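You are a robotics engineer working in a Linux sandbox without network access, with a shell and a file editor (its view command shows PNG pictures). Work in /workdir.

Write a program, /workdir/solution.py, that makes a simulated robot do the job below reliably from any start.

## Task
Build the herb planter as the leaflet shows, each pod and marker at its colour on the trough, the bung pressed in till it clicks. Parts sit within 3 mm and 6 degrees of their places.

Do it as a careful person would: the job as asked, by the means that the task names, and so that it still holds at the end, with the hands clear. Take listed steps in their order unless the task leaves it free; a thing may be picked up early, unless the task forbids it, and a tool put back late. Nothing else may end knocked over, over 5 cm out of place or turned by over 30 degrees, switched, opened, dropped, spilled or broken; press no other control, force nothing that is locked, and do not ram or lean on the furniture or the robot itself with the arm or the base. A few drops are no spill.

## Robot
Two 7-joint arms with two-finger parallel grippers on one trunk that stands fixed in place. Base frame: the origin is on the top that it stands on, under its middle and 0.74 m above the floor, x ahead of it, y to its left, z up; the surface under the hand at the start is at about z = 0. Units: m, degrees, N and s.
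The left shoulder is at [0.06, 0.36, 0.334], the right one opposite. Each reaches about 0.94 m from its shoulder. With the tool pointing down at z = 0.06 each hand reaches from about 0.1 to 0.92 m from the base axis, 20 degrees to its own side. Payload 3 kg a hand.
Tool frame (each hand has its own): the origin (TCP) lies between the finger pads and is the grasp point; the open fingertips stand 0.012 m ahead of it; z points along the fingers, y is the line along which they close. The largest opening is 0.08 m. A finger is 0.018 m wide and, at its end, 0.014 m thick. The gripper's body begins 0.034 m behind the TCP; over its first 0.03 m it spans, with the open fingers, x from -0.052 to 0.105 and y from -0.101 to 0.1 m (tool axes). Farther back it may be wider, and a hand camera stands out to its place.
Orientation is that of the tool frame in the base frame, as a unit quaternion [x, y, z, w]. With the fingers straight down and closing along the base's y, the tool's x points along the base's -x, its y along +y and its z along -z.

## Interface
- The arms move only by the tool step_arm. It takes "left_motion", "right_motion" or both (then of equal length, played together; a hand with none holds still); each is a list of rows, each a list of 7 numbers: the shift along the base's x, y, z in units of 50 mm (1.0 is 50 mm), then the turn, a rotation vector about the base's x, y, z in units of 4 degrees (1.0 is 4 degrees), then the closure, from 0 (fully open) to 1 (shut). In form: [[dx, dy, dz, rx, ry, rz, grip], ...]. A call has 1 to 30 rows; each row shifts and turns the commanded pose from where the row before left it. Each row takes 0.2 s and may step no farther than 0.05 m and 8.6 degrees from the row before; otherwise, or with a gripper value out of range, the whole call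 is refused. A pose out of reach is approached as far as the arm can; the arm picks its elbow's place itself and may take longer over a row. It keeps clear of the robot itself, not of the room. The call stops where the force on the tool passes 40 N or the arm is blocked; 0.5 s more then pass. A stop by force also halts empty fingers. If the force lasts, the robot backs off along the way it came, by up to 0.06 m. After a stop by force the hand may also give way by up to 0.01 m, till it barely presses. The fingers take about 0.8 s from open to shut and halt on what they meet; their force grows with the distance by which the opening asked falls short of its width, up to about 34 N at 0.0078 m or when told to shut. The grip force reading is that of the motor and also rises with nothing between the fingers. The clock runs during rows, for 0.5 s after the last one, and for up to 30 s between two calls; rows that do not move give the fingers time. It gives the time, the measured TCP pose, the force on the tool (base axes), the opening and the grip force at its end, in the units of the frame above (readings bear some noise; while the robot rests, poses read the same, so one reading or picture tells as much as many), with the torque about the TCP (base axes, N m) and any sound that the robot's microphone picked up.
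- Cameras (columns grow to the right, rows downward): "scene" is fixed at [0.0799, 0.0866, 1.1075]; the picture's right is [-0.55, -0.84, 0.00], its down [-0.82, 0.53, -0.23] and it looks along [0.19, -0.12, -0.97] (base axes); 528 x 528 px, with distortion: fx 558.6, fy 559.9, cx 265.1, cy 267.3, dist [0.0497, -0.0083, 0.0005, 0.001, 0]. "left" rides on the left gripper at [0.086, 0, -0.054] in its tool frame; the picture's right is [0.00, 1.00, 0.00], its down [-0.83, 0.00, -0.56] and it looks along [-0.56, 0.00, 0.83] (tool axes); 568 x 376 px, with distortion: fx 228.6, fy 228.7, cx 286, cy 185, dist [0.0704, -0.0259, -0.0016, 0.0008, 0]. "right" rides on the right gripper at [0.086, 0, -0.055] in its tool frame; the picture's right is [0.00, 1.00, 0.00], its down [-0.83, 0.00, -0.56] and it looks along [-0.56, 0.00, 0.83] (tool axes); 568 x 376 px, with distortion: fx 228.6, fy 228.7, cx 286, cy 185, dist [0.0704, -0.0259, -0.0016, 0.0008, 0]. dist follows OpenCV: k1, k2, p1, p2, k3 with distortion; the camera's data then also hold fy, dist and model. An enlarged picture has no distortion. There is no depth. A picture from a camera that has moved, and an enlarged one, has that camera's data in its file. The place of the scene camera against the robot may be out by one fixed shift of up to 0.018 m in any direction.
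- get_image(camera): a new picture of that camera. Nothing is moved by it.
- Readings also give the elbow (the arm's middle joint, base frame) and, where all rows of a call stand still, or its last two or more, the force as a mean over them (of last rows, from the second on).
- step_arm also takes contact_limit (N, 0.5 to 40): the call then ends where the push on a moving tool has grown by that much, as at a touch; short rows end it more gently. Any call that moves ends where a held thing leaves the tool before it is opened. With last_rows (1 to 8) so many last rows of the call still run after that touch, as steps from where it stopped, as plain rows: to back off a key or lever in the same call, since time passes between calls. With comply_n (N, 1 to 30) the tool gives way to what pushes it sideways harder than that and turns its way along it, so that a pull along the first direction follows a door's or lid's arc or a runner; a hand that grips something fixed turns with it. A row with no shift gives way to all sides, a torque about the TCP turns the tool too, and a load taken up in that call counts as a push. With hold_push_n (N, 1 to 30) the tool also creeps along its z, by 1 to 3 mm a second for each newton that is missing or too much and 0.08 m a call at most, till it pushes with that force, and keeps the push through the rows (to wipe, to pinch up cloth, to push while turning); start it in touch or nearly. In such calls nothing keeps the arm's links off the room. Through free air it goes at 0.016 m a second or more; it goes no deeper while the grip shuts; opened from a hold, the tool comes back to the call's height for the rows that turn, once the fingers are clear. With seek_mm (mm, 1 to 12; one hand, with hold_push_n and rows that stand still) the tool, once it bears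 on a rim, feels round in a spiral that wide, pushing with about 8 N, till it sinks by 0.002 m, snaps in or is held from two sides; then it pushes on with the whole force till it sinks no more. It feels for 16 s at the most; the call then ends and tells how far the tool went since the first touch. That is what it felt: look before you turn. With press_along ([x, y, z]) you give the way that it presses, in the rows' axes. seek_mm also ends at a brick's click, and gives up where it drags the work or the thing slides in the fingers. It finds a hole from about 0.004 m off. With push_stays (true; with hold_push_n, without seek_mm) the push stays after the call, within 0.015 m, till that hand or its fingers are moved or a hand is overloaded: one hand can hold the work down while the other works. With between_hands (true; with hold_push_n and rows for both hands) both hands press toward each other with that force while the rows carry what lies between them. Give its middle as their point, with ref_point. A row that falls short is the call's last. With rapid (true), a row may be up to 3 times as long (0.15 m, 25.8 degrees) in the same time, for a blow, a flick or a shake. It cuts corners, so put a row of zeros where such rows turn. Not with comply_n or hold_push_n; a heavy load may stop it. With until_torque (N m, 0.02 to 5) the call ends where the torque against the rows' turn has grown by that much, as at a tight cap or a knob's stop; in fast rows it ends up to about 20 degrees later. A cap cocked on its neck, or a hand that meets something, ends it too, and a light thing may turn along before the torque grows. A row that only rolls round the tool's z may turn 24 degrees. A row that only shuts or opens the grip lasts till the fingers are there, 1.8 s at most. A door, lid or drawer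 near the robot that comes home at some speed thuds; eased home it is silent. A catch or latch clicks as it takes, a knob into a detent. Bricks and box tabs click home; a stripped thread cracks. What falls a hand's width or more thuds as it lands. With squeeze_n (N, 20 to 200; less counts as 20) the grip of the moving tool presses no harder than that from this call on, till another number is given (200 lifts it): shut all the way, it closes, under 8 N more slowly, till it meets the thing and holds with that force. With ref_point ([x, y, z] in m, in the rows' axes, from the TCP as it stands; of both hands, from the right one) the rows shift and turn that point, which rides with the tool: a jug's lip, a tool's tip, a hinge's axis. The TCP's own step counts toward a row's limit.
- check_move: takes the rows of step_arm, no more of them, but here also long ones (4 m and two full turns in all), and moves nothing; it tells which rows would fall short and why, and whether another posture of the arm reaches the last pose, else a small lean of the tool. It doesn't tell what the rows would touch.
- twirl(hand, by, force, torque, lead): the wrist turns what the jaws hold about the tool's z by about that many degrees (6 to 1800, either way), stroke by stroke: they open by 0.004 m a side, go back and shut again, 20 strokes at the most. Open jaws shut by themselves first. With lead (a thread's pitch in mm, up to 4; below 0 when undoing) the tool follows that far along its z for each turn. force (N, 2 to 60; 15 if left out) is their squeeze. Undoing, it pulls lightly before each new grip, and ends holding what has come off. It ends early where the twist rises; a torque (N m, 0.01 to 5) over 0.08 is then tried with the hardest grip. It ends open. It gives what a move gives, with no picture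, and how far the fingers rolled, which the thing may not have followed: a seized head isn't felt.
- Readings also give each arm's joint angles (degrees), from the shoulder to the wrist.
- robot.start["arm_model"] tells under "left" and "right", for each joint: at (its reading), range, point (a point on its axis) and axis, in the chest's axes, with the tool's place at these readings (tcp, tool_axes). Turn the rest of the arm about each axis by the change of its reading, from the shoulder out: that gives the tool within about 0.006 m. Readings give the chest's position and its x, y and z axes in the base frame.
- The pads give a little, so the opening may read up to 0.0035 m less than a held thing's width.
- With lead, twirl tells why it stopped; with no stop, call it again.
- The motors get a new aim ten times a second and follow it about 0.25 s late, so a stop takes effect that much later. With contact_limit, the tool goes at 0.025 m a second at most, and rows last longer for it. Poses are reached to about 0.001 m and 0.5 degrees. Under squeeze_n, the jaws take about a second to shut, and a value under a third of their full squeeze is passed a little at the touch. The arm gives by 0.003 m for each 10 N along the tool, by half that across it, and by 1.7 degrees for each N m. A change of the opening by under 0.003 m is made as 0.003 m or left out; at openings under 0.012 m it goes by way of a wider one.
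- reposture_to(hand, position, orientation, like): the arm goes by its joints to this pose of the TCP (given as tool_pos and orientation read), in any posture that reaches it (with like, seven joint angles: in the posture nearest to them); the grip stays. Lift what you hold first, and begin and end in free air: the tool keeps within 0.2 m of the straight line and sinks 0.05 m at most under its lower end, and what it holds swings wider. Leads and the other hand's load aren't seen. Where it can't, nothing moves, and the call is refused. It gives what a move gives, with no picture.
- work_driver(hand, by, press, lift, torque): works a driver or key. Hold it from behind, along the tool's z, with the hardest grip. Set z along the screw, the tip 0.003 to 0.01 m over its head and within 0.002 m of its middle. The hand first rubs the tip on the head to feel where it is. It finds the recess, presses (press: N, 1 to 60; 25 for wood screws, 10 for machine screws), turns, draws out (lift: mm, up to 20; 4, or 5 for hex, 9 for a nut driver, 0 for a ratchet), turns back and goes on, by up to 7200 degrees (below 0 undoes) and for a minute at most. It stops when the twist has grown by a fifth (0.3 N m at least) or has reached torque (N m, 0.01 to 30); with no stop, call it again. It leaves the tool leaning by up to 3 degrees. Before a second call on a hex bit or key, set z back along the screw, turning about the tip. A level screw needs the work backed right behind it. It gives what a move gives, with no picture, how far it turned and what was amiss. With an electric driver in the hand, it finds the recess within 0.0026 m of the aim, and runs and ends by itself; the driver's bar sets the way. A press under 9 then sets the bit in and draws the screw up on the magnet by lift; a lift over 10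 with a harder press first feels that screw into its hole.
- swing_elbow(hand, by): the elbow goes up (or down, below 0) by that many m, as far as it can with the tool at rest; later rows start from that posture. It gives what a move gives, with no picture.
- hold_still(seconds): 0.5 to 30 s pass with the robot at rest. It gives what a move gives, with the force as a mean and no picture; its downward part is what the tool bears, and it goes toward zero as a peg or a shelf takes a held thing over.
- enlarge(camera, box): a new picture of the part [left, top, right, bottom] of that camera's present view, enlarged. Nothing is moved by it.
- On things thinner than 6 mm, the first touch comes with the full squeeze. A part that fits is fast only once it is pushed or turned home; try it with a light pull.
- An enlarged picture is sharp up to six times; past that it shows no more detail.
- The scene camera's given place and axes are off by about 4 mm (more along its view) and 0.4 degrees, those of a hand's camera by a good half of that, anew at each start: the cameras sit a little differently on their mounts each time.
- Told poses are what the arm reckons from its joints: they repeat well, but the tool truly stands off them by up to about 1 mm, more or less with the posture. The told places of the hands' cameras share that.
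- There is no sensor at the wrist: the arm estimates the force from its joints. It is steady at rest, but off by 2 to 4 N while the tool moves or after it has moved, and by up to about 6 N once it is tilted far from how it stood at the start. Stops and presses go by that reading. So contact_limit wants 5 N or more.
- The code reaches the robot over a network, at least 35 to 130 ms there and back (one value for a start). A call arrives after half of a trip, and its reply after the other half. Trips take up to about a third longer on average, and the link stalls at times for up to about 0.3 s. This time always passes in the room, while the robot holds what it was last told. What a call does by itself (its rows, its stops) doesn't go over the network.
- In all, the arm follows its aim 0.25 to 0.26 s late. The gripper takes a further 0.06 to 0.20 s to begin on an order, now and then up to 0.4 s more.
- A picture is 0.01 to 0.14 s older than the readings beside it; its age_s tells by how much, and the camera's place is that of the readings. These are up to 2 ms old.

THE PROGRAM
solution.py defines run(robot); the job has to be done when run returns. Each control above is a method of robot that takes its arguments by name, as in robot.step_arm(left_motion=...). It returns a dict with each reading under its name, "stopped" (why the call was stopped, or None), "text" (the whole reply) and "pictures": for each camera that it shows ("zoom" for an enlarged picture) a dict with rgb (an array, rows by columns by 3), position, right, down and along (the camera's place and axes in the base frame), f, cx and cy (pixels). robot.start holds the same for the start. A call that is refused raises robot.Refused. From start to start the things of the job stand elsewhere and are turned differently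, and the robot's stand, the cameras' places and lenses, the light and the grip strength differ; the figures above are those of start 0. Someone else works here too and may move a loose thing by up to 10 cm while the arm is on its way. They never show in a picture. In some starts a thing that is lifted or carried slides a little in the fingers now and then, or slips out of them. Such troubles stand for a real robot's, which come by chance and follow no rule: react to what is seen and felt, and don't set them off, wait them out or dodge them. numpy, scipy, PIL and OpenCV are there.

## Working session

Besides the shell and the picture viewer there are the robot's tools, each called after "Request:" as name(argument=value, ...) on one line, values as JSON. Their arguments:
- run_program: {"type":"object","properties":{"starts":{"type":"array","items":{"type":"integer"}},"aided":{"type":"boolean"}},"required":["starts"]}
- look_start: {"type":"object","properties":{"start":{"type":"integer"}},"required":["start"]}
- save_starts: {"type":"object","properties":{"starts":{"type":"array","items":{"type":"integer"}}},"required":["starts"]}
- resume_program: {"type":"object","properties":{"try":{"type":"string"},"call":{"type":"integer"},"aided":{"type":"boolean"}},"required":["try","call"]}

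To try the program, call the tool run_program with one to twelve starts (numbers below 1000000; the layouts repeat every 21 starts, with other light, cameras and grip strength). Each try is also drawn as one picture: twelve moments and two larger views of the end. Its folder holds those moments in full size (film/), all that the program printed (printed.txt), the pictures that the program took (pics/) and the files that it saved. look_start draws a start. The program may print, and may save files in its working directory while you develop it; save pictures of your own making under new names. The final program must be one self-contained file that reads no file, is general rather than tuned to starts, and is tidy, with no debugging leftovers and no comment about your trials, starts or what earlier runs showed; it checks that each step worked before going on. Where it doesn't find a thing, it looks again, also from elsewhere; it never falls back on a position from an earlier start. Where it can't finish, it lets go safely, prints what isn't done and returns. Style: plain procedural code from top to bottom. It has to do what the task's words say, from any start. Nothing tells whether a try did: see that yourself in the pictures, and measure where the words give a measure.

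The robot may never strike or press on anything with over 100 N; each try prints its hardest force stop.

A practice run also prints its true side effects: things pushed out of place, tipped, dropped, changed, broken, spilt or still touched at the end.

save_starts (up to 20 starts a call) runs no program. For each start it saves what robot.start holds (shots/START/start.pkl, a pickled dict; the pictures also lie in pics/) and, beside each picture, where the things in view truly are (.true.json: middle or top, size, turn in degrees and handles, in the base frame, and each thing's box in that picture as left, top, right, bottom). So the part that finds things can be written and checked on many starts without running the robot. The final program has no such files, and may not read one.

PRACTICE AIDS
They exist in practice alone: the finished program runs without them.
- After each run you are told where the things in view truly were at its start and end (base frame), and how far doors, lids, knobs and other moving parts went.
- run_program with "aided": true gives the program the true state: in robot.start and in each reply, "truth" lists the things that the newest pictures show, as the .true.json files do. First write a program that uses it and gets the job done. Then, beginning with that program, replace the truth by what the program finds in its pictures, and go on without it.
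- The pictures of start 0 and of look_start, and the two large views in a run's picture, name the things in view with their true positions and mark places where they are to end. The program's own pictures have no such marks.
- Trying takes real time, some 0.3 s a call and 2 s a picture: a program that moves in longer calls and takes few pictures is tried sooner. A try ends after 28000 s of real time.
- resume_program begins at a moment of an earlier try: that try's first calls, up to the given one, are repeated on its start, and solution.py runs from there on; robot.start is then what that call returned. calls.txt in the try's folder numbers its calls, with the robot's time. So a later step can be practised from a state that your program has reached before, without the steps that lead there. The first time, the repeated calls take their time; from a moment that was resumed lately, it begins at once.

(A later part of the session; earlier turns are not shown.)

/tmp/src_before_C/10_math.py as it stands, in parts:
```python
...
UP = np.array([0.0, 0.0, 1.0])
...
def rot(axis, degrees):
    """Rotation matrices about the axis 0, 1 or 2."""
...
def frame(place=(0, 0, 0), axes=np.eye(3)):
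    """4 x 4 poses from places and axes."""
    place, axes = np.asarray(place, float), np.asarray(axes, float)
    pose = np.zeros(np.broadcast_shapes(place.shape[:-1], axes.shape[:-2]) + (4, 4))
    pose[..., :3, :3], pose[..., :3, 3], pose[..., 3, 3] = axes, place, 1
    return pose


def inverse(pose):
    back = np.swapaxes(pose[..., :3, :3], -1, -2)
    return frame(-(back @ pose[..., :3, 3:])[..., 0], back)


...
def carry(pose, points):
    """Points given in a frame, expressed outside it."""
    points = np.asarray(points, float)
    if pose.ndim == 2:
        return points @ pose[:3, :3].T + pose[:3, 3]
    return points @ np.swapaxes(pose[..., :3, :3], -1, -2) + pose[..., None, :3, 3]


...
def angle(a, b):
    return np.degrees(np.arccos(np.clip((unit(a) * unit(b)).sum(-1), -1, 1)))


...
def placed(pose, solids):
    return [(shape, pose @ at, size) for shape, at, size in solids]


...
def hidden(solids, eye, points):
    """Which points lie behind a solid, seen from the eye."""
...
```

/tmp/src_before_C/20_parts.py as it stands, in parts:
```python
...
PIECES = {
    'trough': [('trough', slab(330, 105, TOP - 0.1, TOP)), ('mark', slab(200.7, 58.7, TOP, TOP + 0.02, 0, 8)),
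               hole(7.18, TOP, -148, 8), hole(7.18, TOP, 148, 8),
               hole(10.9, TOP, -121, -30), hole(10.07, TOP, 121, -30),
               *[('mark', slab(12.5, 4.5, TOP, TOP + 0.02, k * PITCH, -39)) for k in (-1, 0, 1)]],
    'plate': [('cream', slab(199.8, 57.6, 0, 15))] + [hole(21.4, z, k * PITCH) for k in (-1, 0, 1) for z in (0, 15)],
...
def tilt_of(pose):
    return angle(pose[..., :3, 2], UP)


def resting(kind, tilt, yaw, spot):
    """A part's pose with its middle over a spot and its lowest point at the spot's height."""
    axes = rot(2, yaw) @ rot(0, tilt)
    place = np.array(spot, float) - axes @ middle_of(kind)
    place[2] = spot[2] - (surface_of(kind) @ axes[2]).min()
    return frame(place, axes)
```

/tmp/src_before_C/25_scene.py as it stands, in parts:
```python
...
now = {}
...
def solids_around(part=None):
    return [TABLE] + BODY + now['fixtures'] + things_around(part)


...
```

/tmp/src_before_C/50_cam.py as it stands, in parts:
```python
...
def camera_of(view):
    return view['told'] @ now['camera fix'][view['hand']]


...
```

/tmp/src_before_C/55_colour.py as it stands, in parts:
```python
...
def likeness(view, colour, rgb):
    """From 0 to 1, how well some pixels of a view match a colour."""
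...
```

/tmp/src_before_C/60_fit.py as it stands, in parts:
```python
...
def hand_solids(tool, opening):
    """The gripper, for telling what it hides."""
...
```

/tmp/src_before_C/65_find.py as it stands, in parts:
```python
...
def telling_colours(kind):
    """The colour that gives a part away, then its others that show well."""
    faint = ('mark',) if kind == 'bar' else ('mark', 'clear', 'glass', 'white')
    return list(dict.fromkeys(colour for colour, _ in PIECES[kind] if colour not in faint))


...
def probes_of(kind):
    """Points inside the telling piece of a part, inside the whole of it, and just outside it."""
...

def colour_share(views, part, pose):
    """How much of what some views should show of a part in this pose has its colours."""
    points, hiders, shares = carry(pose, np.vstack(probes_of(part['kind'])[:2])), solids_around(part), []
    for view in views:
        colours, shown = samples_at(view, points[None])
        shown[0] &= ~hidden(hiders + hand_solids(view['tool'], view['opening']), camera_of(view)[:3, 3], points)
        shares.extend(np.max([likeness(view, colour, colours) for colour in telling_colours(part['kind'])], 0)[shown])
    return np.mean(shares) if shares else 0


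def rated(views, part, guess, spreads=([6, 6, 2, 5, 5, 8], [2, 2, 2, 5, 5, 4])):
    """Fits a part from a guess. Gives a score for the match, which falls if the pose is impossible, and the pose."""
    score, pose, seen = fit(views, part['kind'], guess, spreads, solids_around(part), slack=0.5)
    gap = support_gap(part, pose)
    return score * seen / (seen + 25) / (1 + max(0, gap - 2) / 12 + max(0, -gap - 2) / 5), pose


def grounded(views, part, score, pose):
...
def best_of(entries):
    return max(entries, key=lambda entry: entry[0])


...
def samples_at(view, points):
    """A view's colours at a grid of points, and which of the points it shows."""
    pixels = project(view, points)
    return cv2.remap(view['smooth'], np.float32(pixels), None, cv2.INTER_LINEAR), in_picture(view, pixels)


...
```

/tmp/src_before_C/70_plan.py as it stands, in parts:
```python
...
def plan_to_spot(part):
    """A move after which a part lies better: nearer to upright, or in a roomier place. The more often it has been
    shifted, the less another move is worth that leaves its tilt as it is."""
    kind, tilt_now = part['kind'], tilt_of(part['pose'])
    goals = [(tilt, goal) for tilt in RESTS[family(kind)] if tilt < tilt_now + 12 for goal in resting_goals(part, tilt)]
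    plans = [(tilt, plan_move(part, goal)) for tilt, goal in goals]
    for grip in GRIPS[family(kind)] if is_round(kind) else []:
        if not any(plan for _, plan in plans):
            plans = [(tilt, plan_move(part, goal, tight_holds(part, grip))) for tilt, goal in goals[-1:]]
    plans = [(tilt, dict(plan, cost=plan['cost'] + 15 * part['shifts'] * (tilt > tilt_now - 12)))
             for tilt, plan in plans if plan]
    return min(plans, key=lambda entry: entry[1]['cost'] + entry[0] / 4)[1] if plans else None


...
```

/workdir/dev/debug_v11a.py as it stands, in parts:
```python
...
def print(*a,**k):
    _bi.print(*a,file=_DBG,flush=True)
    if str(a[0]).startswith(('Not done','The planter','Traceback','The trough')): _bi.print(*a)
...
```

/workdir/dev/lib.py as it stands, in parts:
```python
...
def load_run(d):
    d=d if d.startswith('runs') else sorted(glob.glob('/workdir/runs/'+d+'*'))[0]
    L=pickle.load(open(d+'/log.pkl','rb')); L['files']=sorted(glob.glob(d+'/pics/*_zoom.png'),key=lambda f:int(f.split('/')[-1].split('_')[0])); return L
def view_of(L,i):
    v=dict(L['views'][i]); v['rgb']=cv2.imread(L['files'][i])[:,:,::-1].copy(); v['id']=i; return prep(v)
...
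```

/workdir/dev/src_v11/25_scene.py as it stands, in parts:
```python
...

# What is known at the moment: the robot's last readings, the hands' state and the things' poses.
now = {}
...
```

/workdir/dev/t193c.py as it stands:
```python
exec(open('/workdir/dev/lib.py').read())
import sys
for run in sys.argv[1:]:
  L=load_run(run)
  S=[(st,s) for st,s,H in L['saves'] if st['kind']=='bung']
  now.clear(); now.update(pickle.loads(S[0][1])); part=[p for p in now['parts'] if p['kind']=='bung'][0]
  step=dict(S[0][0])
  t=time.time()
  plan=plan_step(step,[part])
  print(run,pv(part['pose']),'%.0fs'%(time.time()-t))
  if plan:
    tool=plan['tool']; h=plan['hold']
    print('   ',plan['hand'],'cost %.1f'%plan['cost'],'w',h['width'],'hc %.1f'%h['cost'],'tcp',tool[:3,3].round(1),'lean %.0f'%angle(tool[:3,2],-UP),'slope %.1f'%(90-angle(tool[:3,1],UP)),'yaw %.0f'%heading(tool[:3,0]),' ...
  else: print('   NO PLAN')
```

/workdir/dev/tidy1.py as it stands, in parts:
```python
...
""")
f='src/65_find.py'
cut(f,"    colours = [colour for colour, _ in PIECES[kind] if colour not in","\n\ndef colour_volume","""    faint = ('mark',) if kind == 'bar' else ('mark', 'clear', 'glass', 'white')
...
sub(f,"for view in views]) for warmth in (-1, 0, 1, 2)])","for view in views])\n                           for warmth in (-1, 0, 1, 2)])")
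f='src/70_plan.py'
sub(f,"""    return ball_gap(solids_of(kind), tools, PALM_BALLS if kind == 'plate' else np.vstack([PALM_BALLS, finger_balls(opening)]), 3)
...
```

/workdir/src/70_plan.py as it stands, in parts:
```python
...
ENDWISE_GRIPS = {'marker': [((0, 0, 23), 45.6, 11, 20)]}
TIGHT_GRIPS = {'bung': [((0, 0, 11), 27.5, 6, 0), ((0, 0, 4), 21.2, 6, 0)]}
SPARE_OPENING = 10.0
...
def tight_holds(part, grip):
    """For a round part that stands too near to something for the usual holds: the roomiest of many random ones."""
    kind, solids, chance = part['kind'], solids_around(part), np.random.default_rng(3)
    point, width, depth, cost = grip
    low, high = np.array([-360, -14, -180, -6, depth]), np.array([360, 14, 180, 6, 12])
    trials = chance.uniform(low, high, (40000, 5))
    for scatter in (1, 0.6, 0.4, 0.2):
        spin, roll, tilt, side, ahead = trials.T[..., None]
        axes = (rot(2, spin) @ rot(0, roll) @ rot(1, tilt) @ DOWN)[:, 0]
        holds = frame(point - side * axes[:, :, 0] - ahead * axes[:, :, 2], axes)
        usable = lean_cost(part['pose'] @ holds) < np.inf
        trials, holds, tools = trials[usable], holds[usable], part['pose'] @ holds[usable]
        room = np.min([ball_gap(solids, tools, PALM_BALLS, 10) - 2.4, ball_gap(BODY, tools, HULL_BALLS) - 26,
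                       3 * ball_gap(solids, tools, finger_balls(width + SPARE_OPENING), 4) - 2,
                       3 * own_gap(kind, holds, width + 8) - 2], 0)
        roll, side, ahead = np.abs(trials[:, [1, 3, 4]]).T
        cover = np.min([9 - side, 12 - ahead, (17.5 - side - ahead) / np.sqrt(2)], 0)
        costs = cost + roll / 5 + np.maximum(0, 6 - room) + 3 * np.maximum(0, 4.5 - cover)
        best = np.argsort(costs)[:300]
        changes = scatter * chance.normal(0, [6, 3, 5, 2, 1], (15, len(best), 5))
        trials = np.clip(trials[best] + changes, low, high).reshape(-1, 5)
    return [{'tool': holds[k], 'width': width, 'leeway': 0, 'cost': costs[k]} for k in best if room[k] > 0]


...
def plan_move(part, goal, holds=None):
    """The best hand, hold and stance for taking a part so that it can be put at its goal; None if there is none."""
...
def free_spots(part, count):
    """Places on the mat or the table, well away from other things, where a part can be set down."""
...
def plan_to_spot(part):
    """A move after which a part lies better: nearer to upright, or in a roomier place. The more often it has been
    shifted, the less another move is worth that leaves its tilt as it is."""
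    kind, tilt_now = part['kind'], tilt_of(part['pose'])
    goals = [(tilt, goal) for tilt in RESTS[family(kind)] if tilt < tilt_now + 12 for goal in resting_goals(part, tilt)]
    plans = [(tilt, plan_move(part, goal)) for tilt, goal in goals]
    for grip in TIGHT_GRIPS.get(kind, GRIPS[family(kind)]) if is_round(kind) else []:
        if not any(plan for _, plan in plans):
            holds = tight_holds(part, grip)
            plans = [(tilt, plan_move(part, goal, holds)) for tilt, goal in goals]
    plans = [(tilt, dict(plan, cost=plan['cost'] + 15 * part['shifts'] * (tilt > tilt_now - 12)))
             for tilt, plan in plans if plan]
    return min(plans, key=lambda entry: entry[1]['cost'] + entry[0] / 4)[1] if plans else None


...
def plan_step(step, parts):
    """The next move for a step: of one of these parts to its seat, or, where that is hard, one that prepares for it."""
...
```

```bash
cd /workdir && export OMP_NUM_THREADS=1 OPENBLAS_NUM_THREADS=1 && python3 - <<'E'
p='src/70_plan.py'; s=open(p).read()
s=s.replace("TIGHT_GRIPS = {'bung': [((0, 0, 11), 27.5, 6, 0), ((0, 0, 4), 21.2, 6, 0)]}","TIGHT_GRIPS = {'bung': [((0, 0, 11), 27.5, 6, 0), ((0, 0, 4), 21.2, 8.5, 0)]}")
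s=s.replace("costs = cost + roll / 5 + np.maximum(0, 6 - room) + 3 * np.maximum(0, 4.5 - cover)","costs = cost + roll / 5 + np.maximum(0, 6 - room) + 6 * np.maximum(0, 1 - room) + 2 * np.maximum(0, 4 - cover)")
open(p,'w').write(s)
E
(python3 dev/t193c.py 075_start193 072_start319 2>&1 | tail & python3 dev/t193c.py 060_start172 057_start151 2>&1 | tail; wait)
```

```text
075_start193 [ 118.47 -250.59   21.03  179.99  151.69] 23s
    left cost 80.2 w 27.5 hc 8.4 tcp [ 123.  -243.7   16.6] lean 27 slope -2.3 yaw 60 axis pt in tool [-4.4  0.   9.6] hull 27.6 palm 3.8 spot tilt [156. 170. 180.]
072_start319 [ 117.56 -251.18   20.99  179.99   76.95] 24s
    left cost 98.7 w 27.5 hc 12.1 tcp [ 119.7 -241.1   16.5] lean 28 slope 1.6 yaw 76 axis pt in tool [-6.   0.  10.7] hull 27.1 palm 5.3 spot tilt [ 80.  90. 100. 114.]
060_start172 [ 116.7  -251.46   20.23  179.99    9.63] 26s
    left cost 84.9 w 27.5 hc 12.1 tcp [ 120.9 -242.8   17.3] lean 27 slope 2.0 yaw 62 axis pt in tool [-5.  -0.  11.6] hull 27.4 palm 5.1 spot tilt [156. 170. 180.]
057_start151 [ 116.93 -251.62   20.41  180.     26.78] 28s
    left cost 81.1 w 27.5 hc 14.6 tcp [ 122.  -247.    19.3] lean 29 slope 10.5 yaw 21 axis pt in tool [-1.3  0.  12. ] hull 27.6 palm 5.2 spot tilt [ 80.  90. 100. 114.]
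```

```bash
cd /workdir && export OMP_NUM_THREADS=1 OPENBLAS_NUM_THREADS=1 && python3 - <<'E'
p='src/70_plan.py'; s=open(p).read()
s=s.replace("((0, 0, 4), 21.2, 8.5, 0)]}","((0, 0, 4), 21.2, 9, 0)]}")
s=s.replace("costs = cost + roll / 5 + np.maximum(0, 6 - room) + 6 * np.maximum(0, 1 - room) + 2 * np.maximum(0, 4 - cover)","costs = cost + roll / 2 + np.maximum(0, 6 - room) + 6 * np.maximum(0, 1 - room) + 2 * np.maximum(0, 4 - cover)")
open(p,'w').write(s)
E
cat >> dev/t193c.py <<'E'
  if len(sys.argv)>2 and run==sys.argv[1]:
    for spot in free_spots(part,2):
      part['pose']=resting('bung',180,0,spot); t=time.time(); plan=plan_step(step,[part]); tool=plan['tool']; h=plan['hold']
      print('   next',spot.round(),plan['hand'],'cost %.1f'%plan['cost'],'w',h['width'],'hc %.1f'%h['cost'],'tcp',tool[:3,3].round(1),'lean %.0f'%angle(tool[:3,2],-UP),'pt',carry(inverse(h['tool']),[0,0,15]).round(1), 'seat' if plan['goal']['step'] else 'spot tilt %s'%np.unique(tilt_of(plan['goal']['poses']).round()),'%.0fs'%(time.time()-t))
E
(python3 dev/t193c.py 075_start193 072_start319 2>&1 | tail & python3 dev/t193c.py 060_start172 057_start151 2>&1 | tail; wait)
```

```text
075_start193 [ 118.47 -250.59   21.03  179.99  151.69] 23s
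    left cost 80.9 w 27.5 hc 8.9 tcp [ 123.  -243.7   16.8] lean 27 slope -0.4 yaw 57 axis pt in tool [-4.2  0.   9.8] hull 27.7 palm 3.4 spot tilt [156. 170. 180.]
   next [ 249. -420.   10.] right cost 53.5 w 27.5 hc 2.0 tcp [ 249.3 -421.7   23.4] lean 52 pt [-5.  0.  6.] spot tilt [ 80.  90. 100. 114.] 17s
   next [ 249. -340.   10.] left cost 89.7 w 27.5 hc 2.0 tcp [ 247.6 -340.7   23.4] lean 30 pt [5. 0. 6.] spot tilt [ 80.  90. 100. 114.] 18s
072_start319 [ 117.56 -251.18   20.99  179.99   76.95] 25s
    left cost 97.8 w 27.5 hc 11.9 tcp [ 120.  -241.1   16.8] lean 28 slope -0.2 yaw 77 axis pt in tool [-6.   0.  10.8] hull 27.3 palm 5.7 spot tilt [ 80.  90. 100. 114.]
060_start172 [ 116.7  -251.46   20.23  179.99    9.63] 26s
    left cost 84.2 w 27.5 hc 12.8 tcp [ 120.8 -241.9   17.5] lean 27 slope -0.1 yaw 67 axis pt in tool [-5.6 -0.  12. ] hull 27.5 palm 5.4 spot tilt [156. 170. 180.]
   next [ 248. -420.   10.] right cost 61.3 w 27.5 hc 2.0 tcp [ 248.5 -421.6   22.9] lean 52 pt [-5.  0.  6.] spot tilt [ 80.  90. 100. 114.] 17s
   next [ 248. -340.   10.] left cost 63.8 w 27.5 hc 2.5 tcp [ 250.5 -338.5   26. ] lean 15 pt [-0.  0. 11.] spot tilt [156. 170. 180.] 30s
057_start151 [ 116.93 -251.62   20.41  180.     26.78] 28s
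    left cost 84.1 w 27.5 hc 17.2 tcp [ 121.7 -247.3   19.3] lean 29 slope 9.6 yaw 22 axis pt in tool [-0.9 -0.  11.7] hull 27.0 palm 4.2 spot tilt [ 80.  90. 100. 114.]
```

```bash
cd /workdir && export OMP_NUM_THREADS=1 OPENBLAS_NUM_THREADS=1 && python3 - <<'E'
p='src/70_plan.py'; s=open(p).read()
old="""            holds = tight_holds(part, grip)
            plans = [(tilt, plan_move(part, goal, holds)) for tilt, goal in goals]
"""
assert old in s
s=s.replace(old,"""            plans = [(tilt, plan_move(part, goal, tight_holds(part, grip))) for tilt, goal in goals[-1:]]
""")
open(p,'w').write(s)
E
diff -r /tmp/src_before_C src; (python3 dev/t193c.py 072_start319 2>&1 | tail & python3 dev/t193c.py 057_start151 2>&1 | tail; wait)
```

```text
diff -r /tmp/src_before_C/32_clear.py src/32_clear.py
28c28
<                       + [(92, 0, -66, 26), (-41, 0, -62, 18)]
---
>                       + [(92, 0, -66, 26), (-41, -11, -62, 18), (-41, 11, -62, 18)]
diff -r /tmp/src_before_C/70_plan.py src/70_plan.py
10c10
<     'bung': [((0, 0, 15), 27.5, 6, 0), ((0, 0, 4), 21.2, 8, 10)],
---
>     'bung': [((0, 0, 15), 27.5, 6, 0)],
16a17
> TIGHT_GRIPS = {'bung': [((0, 0, 11), 27.5, 6, 0), ((0, 0, 4), 21.2, 9, 0)]}
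57c58
<     point, width, depth, _ = grip
---
>     point, width, depth, cost = grip
69c70,72
<         costs = np.abs(trials[:, 1]) / 5 + np.maximum(0, 6 - room)
---
>         roll, side, ahead = np.abs(trials[:, [1, 3, 4]]).T
>         cover = np.min([9 - side, 12 - ahead, (17.5 - side - ahead) / np.sqrt(2)], 0)
>         costs = cost + roll / 2 + np.maximum(0, 6 - room) + 6 * np.maximum(0, 1 - room) + 2 * np.maximum(0, 4 - cover)
265c268
<     for grip in GRIPS[family(kind)] if is_round(kind) else []:
---
>     for grip in TIGHT_GRIPS.get(kind, GRIPS[family(kind)]) if is_round(kind) else []:
072_start319 [ 117.56 -251.18   20.99  179.99   76.95] 24s
    left cost 82.1 w 27.5 hc 11.2 tcp [ 123.2 -243.4   17.2] lean 27 slope -0.9 yaw 55 axis pt in tool [-5.2  0.  10.8] hull 27.2 palm 3.6 spot tilt [156. 170. 180.]
057_start151 [ 116.93 -251.62   20.41  180.     26.78] 27s
    left cost 77.4 w 27.5 hc 10.5 tcp [ 121.8 -243.8   16.4] lean 27 slope -1.0 yaw 60 axis pt in tool [-5.   0.  10.5] hull 27.3 palm 3.6 spot tilt [156. 170. 180.]
```

```bash
cd /workdir && sed -i 's/point, width, depth, cost = grip/point, width, depth, _ = grip/; s/costs = cost + roll \/ 2 + np.maximum/costs = roll \/ 2 + np.maximum/' src/70_plan.py && grep -n -E "examine|found|==|Setback|search" runs/075_start183/debug.txt | cut -c1-170 | head -70
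```

```text
4:[ 200  26] == plate: left cost 11 lean 0 yaw 178 at [ 215. -166.    8.    0.  -92.]  (0s)
15:[ 264  33] == basket: right cost 11 lean 8 yaw 167 at [ 344. -435.    8.    0.   62.]  (2s)
27:[ 310  40] == basket: left cost 26 lean 22 yaw 29 at [ 218. -420.    8.    0.   14.]  (6s)
42:[ 373  47] search basket False
43:[ 405  53]   examine basket [ 335. -172.  135.  180.   83.] 0.35 -> (array([ 336., -171.,  134.,  180.,   39.]), '0.27')
44:[ 405  53]   found (array([ 335.68, -171.48,  134.43,  179.96,   39.13]), '0.27')
45:[ 405  53] == basket: right cost 55 lean 45 yaw 99 at [ 336. -171.  134.  180.   39.] STAGE (12s)
48:Setback: the fingers did not close on the basket.
49:[ 443  55] == basket: right cost 56 lean 41 yaw 62 at [ 335. -167.  135.  176.    1.] STAGE (9s)
57:Setback: the right hand was held up on its way down.
60:Setback: the right hand was held up on its way down.
63:Setback: the right hand was held up on its way down.
67:Setback: the right hand was held up on its way down.
70:Setback: the right hand was held up on its way down.
71:Setback: the basket cannot be put there as it is held.
74:Setback: the basket has been set down as it was held.
75:[ 566  62] search basket [ 337.44 -450.93   63.9 ]
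76:[ 588  68]   examine basket [ 292. -426.   25.   79.   57.] 0.48 -> (array([ 292., -426.,   25.,   79.,   56.]), '0.50')
77:[ 588  68]   found (array([ 292.37, -425.93,   25.05,   78.89,   56.31]), '0.50')
78:[ 588  68] == basket: right cost 23 lean 41 yaw 146 at [ 292. -426.   25.   79.   56.]  (1s)
87:Setback: the trough was not where it had been.
110:Setback: the basket does not show at its seat.
111:[ 688  85] search basket [ 380.85 -216.2    33.32]
112:[ 722  91]   examine basket [ 380. -283.  134.  180.   22.] 0.40 -> False
113:[ 750  93]   examine basket [ 381. -150.  134.  180.  -97.] 0.37 -> False
114:[ 856 107]   examine basket [ 461. -394.  110.  180.   19.] 0.38 -> (array([ 460., -394.,  110.,  180.,  163.]), '0.33')
115:[ 856 107]   found (array([ 460.14, -393.54,  110.32,  179.98,  163.48]), '0.33')
116:[ 856 107] == basket: right cost 54 lean 53 yaw -152 at [ 460. -394.  110.  180.  163.] STAGE (10s)
119:Setback: the fingers did not close on the basket.
120:[ 899 109] == basket: right cost 69 lean 60 yaw 34 at [ 460. -394.  110.  180.   64.] STAGE (10s)
122:Setback: the basket is not where it was.
123:[ 929 110] search basket [ 459.99 -393.87  110.46]
124:[ 961 116]   examine basket [ 380. -283.  134.  180.  103.] 0.38 -> (array([ 380., -283.,  135.,  180.,  135.]), '0.29')
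125:[ 961 116]   found (array([ 379.76, -282.88,  134.69,  179.98,  135.44]), '0.29')
126:[ 961 116] == basket: right cost 60 lean 45 yaw -90 at [ 380. -283.  135.  180.  135.] STAGE (15s)
128:Setback: the basket is not where it was.
129:[ 991 117] search basket [ 379.76 -282.88  134.69]
130:[1027 123]   examine basket [ 381. -151.  134.  180.   38.] 0.36 -> False
131:[1053 125]   examine basket [ 379. -283.  133.  180.   48.] 0.31 -> (array([ 380., -283.,  134.,  180.,   96.]), '0.29')
132:[1053 125]   found (array([ 379.82, -282.77,  134.34,  179.98,   95.82]), '0.29')
133:[1053 125] == basket: left cost 61 lean 45 yaw -99 at [ 380. -283.  134.  180.   96.] STAGE (12s)
137:Setback: the left hand was held up on its way down.
138:[1094 127] == basket: left cost 60 lean 42 yaw -73 at [ 379. -287.  136.  176.  154.] STAGE (12s)
141:Setback: the basket is not where it was.
143:[1121 129] search basket [ 381.1  -293.21  143.45]
145:[1155 135]   examine basket [ 381. -150.  134.  180.  -18.] 0.44 -> (array([ 382., -151.,  134.,  180.,   33.]), '0.29')
146:[1155 135]   found (array([ 381.63, -150.72,  134.42,  179.99,   33.16]), '0.29')
147:[1155 135] == basket: right cost 55 lean 45 yaw -87 at [ 382. -151.  134.  180.   33.] STAGE (11s)
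150:Setback: the fingers did not close on the basket.
151:[1199 137] == basket: right cost 54 lean 40 yaw 91 at [ 380. -156.  136.  174.  167.] STAGE (11s)
154:Setback: the basket is not where it was.
155:[1224 138] search basket [ 380.03 -156.26  135.68]
156:[1265 144]   examine basket [ 380. -283.  134.  180.   43.] 0.37 -> (array([ 380., -283.,  135.,  180.,  148.]), '0.28')
157:[1265 144]   found (array([ 379.9 , -282.86,  134.65,  179.97,  147.92]), '0.28')
158:[1265 144] == basket: right cost 63 lean 45 yaw 88 at [ 380. -283.  135.  180.  148.] STAGE (12s)
161:Setback: the fingers did not close on the basket.
162:[1304 146] == basket: right cost 51 lean 45 yaw 30 at [ 381. -277.  138.  180.   75.] STAGE (12s)
164:Setback: the basket is not where it was.
165:[1332 147] search basket [ 380.87 -276.69  138.38]
166:[1368 153]   examine basket [ 382. -150.  134.  180.  119.] 0.41 -> (array([ 382., -150.,  134.,  180.,   69.]), '0.29')
167:[1368 153]   found (array([ 382.39, -150.39,  134.13,  179.98,   69.28]), '0.29')
168:[1368 153] == basket: left cost 62 lean 45 yaw -81 at [ 382. -150.  134.  180.   69.] STAGE (11s)
172:Setback: the left hand was held up on its way down.
173:[1406 155] == basket: right cost 52 lean 45 yaw 172 at [ 384. -156.  139.  171. -123.] STAGE (12s)
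175:Setback: the basket is not where it was.
176:[1440 156] search basket [ 383.66 -156.23  139.13]
177:[1482 162]   examine basket [ 381. -282.  135.  180.    5.] 0.34 -> (array([ 380., -283.,  135.,  180.,   51.]), '0.27')
178:[1482 162]   found (array([ 380.38, -282.73,  134.5 ,  179.98,   51.46]), '0.27')
179:[1482 162] == basket: right cost 81 lean 52 yaw 96 at [ 380. -283.  135.  180.   51.] STAGE (13s)
182:Setback: the fingers did not close on the basket.
```

```bash
cd /workdir && export OMP_NUM_THREADS=1 OPENBLAS_NUM_THREADS=1 && python3 - <<'E'
p='src/65_find.py'; s=open(p).read()
a=s.index("def colour_share"); b=s.index("def rated")
s=s[:a]+'''def colour_share(views, part, pose):
    """How much of what some views should show of a part in this pose has its colours. Where another part of such a
    colour stands behind it, that tells nothing."""
    colours, hiders, shares = telling_colours(part['kind']), solids_around(part), []
    points = carry(pose, np.vstack(probes_of(part['kind'])[:2]))
    alike = [placed(other['pose'], [solid])[0] for other in now['parts'] for colour, solid in PIECES[other['kind']]
             if other is not part and other['pose'] is not None and colour in colours]
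    for view in views:
        samples, shown = samples_at(view, points[None])
        eye = camera_of(view)[:3, 3]
        shown[0] &= ~hidden(hiders + hand_solids(view['tool'], view['opening']), eye, points)
        shown[0] &= ~hidden(alike, eye, eye + 3 * (points - eye))
        shares.extend(np.max([likeness(view, colour, samples) for colour in colours], 0)[shown])
    return np.sum(shares) / (len(shares) + 3)


'''+s[b:]
open(p,'w').write(s)
E
grep -n "def hidden" -A14 src/10_math.py
cat > dev/tphantom.py <<'E'
exec(open('/workdir/dev/lib.py').read())
import re,os
new_share=colour_share
_s=open('/tmp/src_before_C/65_find.py').read(); exec(_s[_s.index("def colour_share"):_s.index("def rated")]); old_share=colour_share; colour_share=new_share
for d in sorted(glob.glob('runs/0[5-7]*')):
    if not os.path.exists(d+'/log.pkl') or not os.path.exists(d+'/debug.txt'): continue
    lines=open(d+'/debug.txt').read().split('\n'); L=None
    for i,l in enumerate(lines):
        m=re.match(r"\[ *(\d+) +(\d+)\] +examine ([a-z ]+) \[.*-> \(array\(\[(.*)\]\), '([\d.]+)'",l)
        if not m or float(m[5])>0.47: continue
        L=L or load_run(d); t,n,kind=int(m[1]),int(m[2]),m[3]; x,y,z,tilt,yaw=[float(v) for v in m[4].split(',')]
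        S=[pickle.loads(s) for st,s,H in L['saves']]; S=[s for s in S if s['readings']['t']<=t][-1]
        now.clear(); now.update(S)
        ps=[p for p in now['parts'] if p['kind']==kind and p['pose'] is None]
        if not ps: print(d,t,kind,'no lost part'); continue
        part=ps[0]; views=[view_of(L,k) for k in (n-2,n-1)]
        sc,pose=best_of([rated(views,part,frame([x,y,z],rot(2,yaw)@rot(0,sg*tilt)),[[1,1,1,1,1,1]]) for sg in (1,-1)])
        nxt=next((q for q in lines[i+1:] if 'held' in q or 'Setback' in q or 'confirm' in q),'')
        print(d[5:],t,kind,(x,y,z,tilt),m[5],'%.2f old %.2f new %.2f'%(sc,old_share(views,part,pose),new_share(views,part,pose)),'|',nxt[10:50].strip(),flush=True)
E
python3 dev/tphantom.py 2>&1 | tail -60
```

```text
142:def hidden(solids, eye, points):
143-    """Which points lie behind a solid, seen from the eye."""
144-    ranges = np.linalg.norm(points - eye, axis=1)
145-    directions = (points - eye) / ranges[:, None]
146-    covered = np.zeros(len(points), bool)
147-    if len(solids) and len(points):
148-        centres = np.array([at[:3, 3] for _, at, _ in solids]) - eye
149-        along = np.clip(centres @ directions.T, 0, ranges)
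150-        misses = (centres ** 2).sum(1)[:, None] - along * (2 * centres @ directions.T - along)
151-        for solid, miss in zip(solids, misses.min(1)):
152-            if miss < solid[2] @ solid[2]:
153-                covered |= ray_entry(solid, eye, directions) < ranges - 1
154-    return covered
057_start143 737 bung (278.0, -382.0, 19.0, 64.0) 0.42 0.41 old 1.00 new 0.98 | held 26.4 [-0.15 -0.04 -0.05 -0.05 -
060_start155 312 basket (315.0, -260.0, 10.0, 0.0) 0.46 0.45 old 0.85 new 0.83 | held 50.7 [ 0.5   0.15  0.06  0.14 -
060_start156 222 basket (379.0, -470.0, 10.0, 0.0) 0.45 0.44 old 0.84 new 0.82 | held 50.8 [-0.16 -0.05 -0.03 -0.05
060_start172 175 basket (364.0, -384.0, 12.0, 0.0) 0.46 0.45 old 0.91 new 0.89 | held 50.9 [-0.06  0.03  0.21  0.03 -
060_start172 905 dome (316.0, -82.0, 83.0, 0.0) 0.47 0.12 old 0.00 new 0.00 | held 14.9 [ 0.69  0.23 -0.23  0.24 -
061_start300 323 basket (302.0, -240.0, 137.0, 180.0) 0.32 0.32 old 0.79 new 0.77 | he right arm found no free way.
061_start300 476 basket (445.0, -412.0, 27.0, 79.0) 0.43 0.45 old 1.00 new 0.97 | held 49.9 [-0.24 -0.22  0.06 -0.22
061_start300 746 dome (413.0, -536.0, 8.0, 0.0) 0.47 0.44 old 1.00 new 0.98 | held 15.0 [-0.24 -0.05 -0.48 -0.06
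061_start302 647 green marker (296.0, -20.0, 61.0, 6.0) 0.30 0.28 old 0.87 new 0.84 | he green marker is not where it was.
061_start302 695 green marker (302.0, -56.0, 75.0, 91.0) 0.43 0.45 old 0.86 new 0.84 | he green marker cannot be taken as it se
061_start302 755 green marker (296.0, -20.0, 61.0, 6.0) 0.32 0.29 old 0.70 new 0.69 | he green marker is not where it was.
061_start302 860 green marker (297.0, -20.0, 56.0, 7.0) 0.29 0.28 old 0.77 new 0.75 | he green marker is not where it was.
061_start302 1258 green marker (296.0, -20.0, 61.0, 6.0) 0.29 0.29 old 0.72 new 0.70 | he green marker is not where it was.
061_start302 1773 green marker (295.0, -20.0, 62.0, 6.0) 0.30 0.29 old 0.65 new 0.64 | he green marker is not where it was.
061_start302 1836 green marker (302.0, -56.0, 75.0, 91.0) 0.43 0.45 old 0.86 new 0.84 | he green marker cannot be taken as it se
061_start302 2013 green marker (295.0, -21.0, 56.0, 0.0) 0.27 0.26 old 0.74 new 0.72 | he fingers did not close on the green ma
061_start303 233 basket (351.0, -409.0, 11.0, 0.0) 0.40 0.38 old 0.99 new 0.97 | held 51.0 [-0.21 -0.13 -0.13 -0.12
061_start303 985 float (329.0, 179.0, 11.0, 0.0) 0.46 0.46 old 0.95 new 0.93 | held 12.2 [ 0.41 -0.28 -0.26 -0.16
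061_start305 424 basket (206.0, -381.0, 7.0, 24.0) 0.47 0.47 old 0.98 new 0.96 | held 50.8 [-0.07 -0.08  0.52 -0.07 -
061_start305 1032 yellow marker (159.0, 78.0, 2.0, 75.0) 0.42 0.35 old 0.92 new 0.90 | held 33.0 [ 0.06 -0.02 -0.38 -0.37 -
061_start305 1679 tube (453.0, -162.0, 17.0, 21.0) 0.47 0.46 old 0.11 new 0.11 | he tube has to be taken another way.
061_start306 385 basket (235.0, -317.0, 10.0, 0.0) 0.46 0.45 old 0.90 new 0.87 | held 49.7 [-0.15  0.11  0.13  0.11 -
071_start313 222 basket (364.0, -370.0, 11.0, 0.0) 0.45 0.45 old 0.99 new 0.97 | held 51.0 [-0.44  0.03 -0.24  0.03 -
071_start315 162 basket (436.0, -326.0, 11.0, 0.0) 0.45 0.43 old 0.87 new 0.85 | held 50.3 [-0.09  0.02  0.23  0.02 -
072_start316 1117 dome (435.0, -427.0, 11.0, 0.0) 0.47 0.44 old 1.00 new 0.98 | held 14.4 [ 0.18 -0.04  0.12 -0.05
072_start317 975 dome (414.0, -455.0, 9.0, 0.0) 0.42 0.39 old 0.98 new 0.96 | held 15.1 [-0.36 -0.15  0.   -0.15
072_start318 770 bung (328.0, -267.0, 20.0, 61.0) 0.40 0.40 old 1.00 new 0.98 | held 26.6 [-0.07 -0.03 -0.19 -0.08 -
072_start320 165 basket (467.0, -323.0, 11.0, 0.0) 0.45 0.45 old 0.87 new 0.85 | held 51.0 [ 0.04  0.08  0.28  0.07
072_start320 1171 dome (427.0, -424.0, 12.0, 0.0) 0.46 0.45 old 1.00 new 0.98 | held 31.5 [ 0.66  0.1  -0.53 -0.08 -
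073_start320 1107 dome (426.0, -426.0, 13.0, 0.0) 0.43 0.43 old 1.00 new 0.97 | held 31.5 [ 0.4   0.1  -0.47  0.01
075_start183 405 basket (336.0, -171.0, 134.0, 180.0) 0.27 0.27 old 0.80 new 0.00 | he fingers did not close on the basket.
075_start183 856 basket (460.0, -394.0, 110.0, 180.0) 0.33 0.33 old 0.79 new 0.77 | he fingers did not close on the basket.
075_start183 961 basket (380.0, -283.0, 135.0, 180.0) 0.29 0.28 old 0.73 new 0.00 | he basket is not where it was.
075_start183 1053 basket (380.0, -283.0, 134.0, 180.0) 0.29 0.30 old 0.79 new 0.01 | he left hand was held up on its way down
075_start183 1155 basket (382.0, -151.0, 134.0, 180.0) 0.29 0.29 old 0.77 new 0.01 | he fingers did not close on the basket.
075_start183 1265 basket (380.0, -283.0, 135.0, 180.0) 0.28 0.27 old 0.75 new 0.01 | he fingers did not close on the basket.
075_start183 1368 basket (382.0, -150.0, 134.0, 180.0) 0.29 0.29 old 0.81 new 0.00 | he left hand was held up on its way down
075_start183 1482 basket (380.0, -283.0, 135.0, 180.0) 0.27 0.27 old 0.81 new 0.00 | he fingers did not close on the basket.
075_start183 1580 basket (380.0, -282.0, 135.0, 180.0) 0.30 0.28 old 0.76 new 0.02 | he fingers did not close on the basket.
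075_start193 990 bung (114.0, -266.0, 21.0, 180.0) 0.44 0.44 old 1.00 new 0.98 | he bung cannot be taken as it seems to l
075_start193 1065 bung (114.0, -265.0, 21.0, 180.0) 0.43 0.42 old 1.00 new 0.98 | he bung cannot be taken as it seems to l
075_start193 1217 bung (113.0, -266.0, 21.0, 180.0) 0.46 0.45 old 1.00 new 0.98 | he bung cannot be taken as it seems to l
075_start193 1368 bung (114.0, -266.0, 21.0, 180.0) 0.42 0.41 old 1.00 new 0.98 | he bung cannot be taken as it seems to l
075_start193 1443 bung (114.0, -266.0, 21.0, 180.0) 0.41 0.42 old 1.00 new 0.98 | he bung cannot be taken as it seems to l
075_start193 1523 bung (113.0, -266.0, 21.0, 180.0) 0.45 0.45 old 1.00 new 0.98 | he bung cannot be taken as it seems to l
075_start193 1600 bung (113.0, -266.0, 21.0, 180.0) 0.43 0.43 old 0.99 new 0.97 | he bung cannot be taken as it seems to l
075_start193 1672 bung (113.0, -266.0, 21.0, 180.0) 0.44 0.43 old 1.00 new 0.97 | he bung cannot be taken as it seems to l
075_start193 1750 bung (113.0, -266.0, 21.0, 180.0) 0.46 0.45 old 1.00 new 0.98 | he bung cannot be taken as it seems to l
075_start193 1829 bung (114.0, -266.0, 21.0, 180.0) 0.43 0.43 old 1.00 new 0.98 | he bung cannot be taken as it seems to l
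075_start202 159 basket (424.0, -371.0, 10.0, 0.0) 0.46 0.46 old 0.92 new 0.89 | held 51.0 [ 0.03 -0.06  0.02 -0.06
```

```bash
cd /workdir && awk '/== bung/{f=1} /== tube/{f=0} f' runs/075_start197/debug.txt | cut -c1-165 | head -80
```

```text
[ 660 117] == bung: left cost 37 lean 0 yaw 7 at [ 193. -213.   14.   90.  -83.] STAGE (22s)
[ 695 118]    refit 0.54 (was 0.47) [ 0.47  1.15 -0.09] tilt 89.3 free 0.54/89.3
[ 700 119]    refit 0.50 (was 0.47) [ 0.02  0.09 -0.03] tilt 89.2 free 0.50/89.6
[ 710 119]    held 26.6 [-0.44  0.03 -0.    0.13  0.05 -0.06]
[ 716 120]    in hand 0.50 bottom [ 0.46 -0.1   0.98] top [ 0.46 -0.06  0.89] turn [ 0.01 -0.24 -0.1 ] 
[ 722 121]    in hand 0.46 bottom [ 0.07  0.   -0.05] top [ 0.07  0.01 -0.05] turn [-0.   -0.   -0.02] 
[ 725 121]    sink left -1.4 F [ 1.6 -2.   3.1] off [-0.18  0.26] at [275.59 -26.06  17.65] open 26.6
[ 730 121] == bung: right cost 20 lean 24 yaw -30 at [ 341. -316.   19.   61.   60.]  (1s)
[ 742 122]    refit 0.45 (was 0.47) [ 0.59 -2.43  0.02] tilt 61.0 free 0.45/61.3
[ 747 123]    refit 0.51 (was 0.47) [-0.   -0.18  0.01] tilt 61.2 free 0.51/60.4
[ 757 123]    held 26.9 [ 0.26  0.05 -0.09  0.12  0.23 -0.11]
[ 764 125]    in hand 0.44 bottom [0.93 0.21 2.03] top [0.91 0.23 2.01] turn [0.03 0.07 0.04] 
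[ 764 125]    trough 0.76 [ 0.2  -0.68 -0.41  0.05]
[ 767 127]    in hand 0.42 bottom [ 0.01 -0.03 -0.  ] top [ 0.01 -0.01 -0.  ] turn [ 0.04 -0.01  0.03] 
[ 767 127]    trough 0.71 [-0.04 -0.18  0.11 -0.07]
[ 770 127]      stopped: stopped in row 8 (right hand): touch 
[ 770 127]    sink left 9.5 F [-0.7  0.2 -0.6] off [0.53 0.15] at [-121.15  -29.44   73.53] open 26.6
[ 772 127]    push moved [0. 0. 0.] F [-1.7 -3.   7.7]
[ 773 127]      stopped: stopped in row 5 (right hand): touch 
[ 773 127]    sink left 7.9 F [-1.6 -0.3 -1.8] off [ 0.2 -0.2] at [-120.87  -29.18   71.96] open 26.6
[ 780 127]      stopped: stopped in row 3 (right hand): it sank and bears again, or is held from two sides {'the right tool went since the first touch': [-0.0003, -0
[ 780 127]    push moved [-0.2 -1.5 -0.6] F [-2.3 -1.2 -0.3]
[ 781 127]      stopped: stopped in row 5 (right hand): touch 
[ 781 127]    sink left 7.3 F [-2.2 -0.2 -0.8] off [0.  0.1] at [-119.78  -29.55   71.3 ] open 26.6
Setback: the bung stuck 7 mm short of its seat.
[ 785 129]    in hand 0.43 bottom [-0.02  0.01  0.1 ] top [-0.08  0.02  0.05] turn [0.   0.21 0.  ] 
[ 785 129]    trough 0.17 [0. 0. 0. 0.]
[ 785 130]    trough 0.12 [0. 0. 0. 0.]
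[ 785 130] regain
[ 792 132]   trough now [352.39 -31.12   0.34   0.04 -87.96]
Setback: the trough was not where it had been.
[ 808 134]    in hand 0.44 bottom [-0.11 -0.01  0.18] top [-0.14 -0.02  0.15] turn [-0.01  0.11 -0.01] 
[ 808 134]    trough 0.75 [-0.16 -1.06 -0.69  0.08]
[ 811 136]    in hand 0.42 bottom [ 0.02 -0.02 -0.09] top [ 0.04 -0.04 -0.08] turn [-0.03 -0.06 -0.03] 
[ 811 136]    trough 0.77 [0.12 0.27 0.1  0.05]
[ 814 136]      stopped: stopped in row 9 (right hand): touch 
[ 814 136]    sink left 9.7 F [-0.3 -1.2  1.2] off [0.42 0.46] at [-121.5   -29.57   73.74] open 26.6
[ 816 136]    push moved [ 0.   0.  -0.1] F [-1.4 -5.2 11.9]
[ 818 136]      stopped: stopped in row 5 (right hand): touch 
[ 818 136]    sink left 8.7 F [-1.4 -2.2 -1.2] off [-0.4 -0.5] at [-121.04  -29.92   72.75] open 26.6
[ 827 136]      stopped: stopped in row 3 (right hand): it sank and bears again, or is held from two sides {'the right tool went since the first touch': [-0.0011, -0
[ 827 136]    push moved [-1.  -1.6 -2.2] F [-1.5 -1.5  1.6]
[ 828 136]      stopped: stopped in row 5 (right hand): touch 
[ 828 136]    sink left 6.5 F [-1.3 -1.3  1.8] off [0.  0.1] at [-119.68  -30.86   70.56] open 26.6
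Setback: the bung stuck 7 mm short of its seat.
[ 830 136] set down
[ 837 137]    in hand 0.24 bottom [-9.69  0.21  6.17] top [-9.7   0.17  6.16] turn [-0.09  0.04 -0.06] SLID
[ 843 138]    in hand 0.34 bottom [ 0.11 -0.12 -0.08] top [ 0.09 -0.07 -0.09] turn [0.11 0.08 0.08] 
[ 846 138]    sink left -1.7 F [ 0.6 -0.3 -0.2] off [-0.33  0.01] at [288.21  66.25   9.06] open 26.6
[ 851 138] == bung: right cost 6 lean 0 yaw -180 at [ 429. -316.   11.    0.    0.]  (0s)
[ 855 139]    refit 0.49 (was 0.47) [-2.27 -5.3   0.85] tilt 0.0 free 0.49/0.7
[ 860 140]    refit 0.51 (was 0.47) [ 0.55 -0.07 -1.42] tilt 0.0 free 0.51/1.1
[ 871 140]    held 26.6 [-0.34  0.04 -0.5   0.11 -0.16 -0.  ]
[ 876 142]    in hand 0.47 bottom [-0.16  0.21 -0.11] top [ 0.19  0.25 -0.11] turn [ 0.1  -0.96  0.  ] 
[ 876 142]    trough 0.20 [0. 0. 0. 0.]
[ 876 143]    trough 0.28 [0. 0. 0. 0.]
[ 876 143] regain
[ 883 145]   trough now [350.36 -15.63   0.28   0.05 -88.89]
Setback: the trough was not where it had been.
[ 895 147]    in hand 0.45 bottom [-0.04 -0.08  0.01] top [-0.03 -0.08  0.01] turn [-0.   -0.02  0.  ] 
[ 895 147]    trough 0.73 [-0.25 -0.25 -0.1  -0.03]
[ 899 149]    in hand 0.42 bottom [ 0.19  0.01 -0.11] top [ 0.17  0.03 -0.11] turn [0.07 0.04 0.  ] 
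[ 899 149]    trough 0.60 [-0.3   0.19 -0.4   0.09]
[ 903 149]      stopped: stopped in row 12 (right hand): touch 
[ 903 149]    sink left 6.7 F [-1.8 -0.7  2.2] off [0.09 0.36] at [-121.39  -29.89   70.73] open 26.6
[ 904 149]    push moved [ 0.2  0.  -0.5] F [-2.7 -3.3  9.9]
[ 906 149]      stopped: stopped in row 6 (right hand): touch 
[ 906 149]    sink left 4.4 F [-1.1  0.2  0.2] off [-0.4 -0.7] at [-120.69  -30.1    68.43] open 26.6
[ 922 149]      stopped: stopped in row 14 (right hand): touch 
[ 922 149]    sink left 4.1 F [-1.  -0.7  1.2] off [-0.01 -0.18] at  open 0.0
[ 926 149]      stopped: stopped in row 17 (right hand): touch {'heard': 'snap'}
[ 926 149]    push moved [ 0.1 -0.1 -4.1] F [-0.2 -0.3  2. ]
```

```bash
cd /workdir && for f in runs/0[5-7]*/debug.txt; do awk -v f=$f '/== /{if(s!="")print f,s; s=""; b=($0 ~ /== bung/ && $0 !~ /STAGE/)} b&&/sink left/&&!/open 0.0/{split($0,a,"sink left "); split(a[2],w," "); s=s" "w[1]} b&&/stuck/{s=s" STUCK"} b&&/snap/{s=s" snap"}' $f; done | sed 's/runs\///; s/\/debug.txt//' | awk '{$1=substr($1,1,3) "/" substr($1,10); print}' | paste - - - | column -t -s$'\t'
```

```text
bash: column: command not found
```

```bash
cd /workdir && for f in runs/0[5-7]*/debug.txt; do awk -v f=$f '/== /{if(s!="")print f,s; s=""; b=($0 ~ /== bung/ && $0 !~ /STAGE/)} b&&/sink left/&&!/open 0.0/{split($0,a,"sink left "); split(a[2],w," "); s=s" "w[1]} b&&/stuck/{s=s" STUCK"} b&&/snap/{s=s" s"}' $f; done | sed 's/runs\///; s/\/debug.txt//' | awk '{$1=substr($1,10) ":"; printf "%s | ", $0}'
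```

```text
136: 6.6 3.9 s | 137: 7.2 7.2 4.8 s | 138: 6.7 3.0 2.1 s | 139: 7.3 7.3 4.4 s | 140: 6.4 5.0 s | 141: 6.8 6.6 4.9 s | 142: 6.1 4.1 s | 143: 6.6 4.7 s | 144: 7.1 7.0 3.9 s | 145: 6.9 6.9 4.4 s | 146: 8.2 8.0 4.0 s | 151: 6.9 5.0 s | 150: 5.8 | 150: 7.8 7.8 5.2 s | 153: 5.8 5.4 s | 155: 2.8 | 155: 7.3 7.3 4.6 s | 156: 7.2 4.6 s | 158: 5.7 s | 159: 6.2 3.4 s | 161: 5.6 s | 164: 6.2 4.6 s | 165: 5.8 s | 172: 5.9 s | 300: 7.2 7.2 5.1 s | 301: 6.9 6.9 4.2 s | 303: 6.1 3.0 s | 305: 6.4 s 0.7 | 306: 7.1 7.0 3.7 s | 308: 6.5 4.1 s | 309: 6.4 4.6 s | 177: 7.3 4.1 s | 179: 7.5 7.4 4.8 s | 310: 5.9 s | 311: 7.6 4.9 s | 312: 7.3 7.3 2.4 s | 313: 7.8 7.8 5.8 s | 314: 6.7 4.6 s | 315: 7.4 7.4 4.8 s | 316: 6.3 3.1 s | 317: 5.7 s | 318: 7.0 5.2 s | 319: 6.7 6.4 3.0 s | 320: 7.2 4.1 s | 321: 6.5 4.1 s | 320: 6.8 3.6 s | 321: 5.9 s | 184: 6.5 4.4 s | 194: 7.4 7.3 5.4 5.2 s | 195: 6.3 2.9 s | 196: 7.2 7.2 4.4 s | 197: 9.5 7.9 7.3 STUCK 9.7 8.7 6.5 STUCK -1.7 | 197: 6.7 4.4 s | 198: 6.6 5.1 s | 199: 6.9 6.9 4.4 s | 200: 7.3 7.3 4.0 s | 201: 5.9 s | 202: 7.3 4.1 s | 
```

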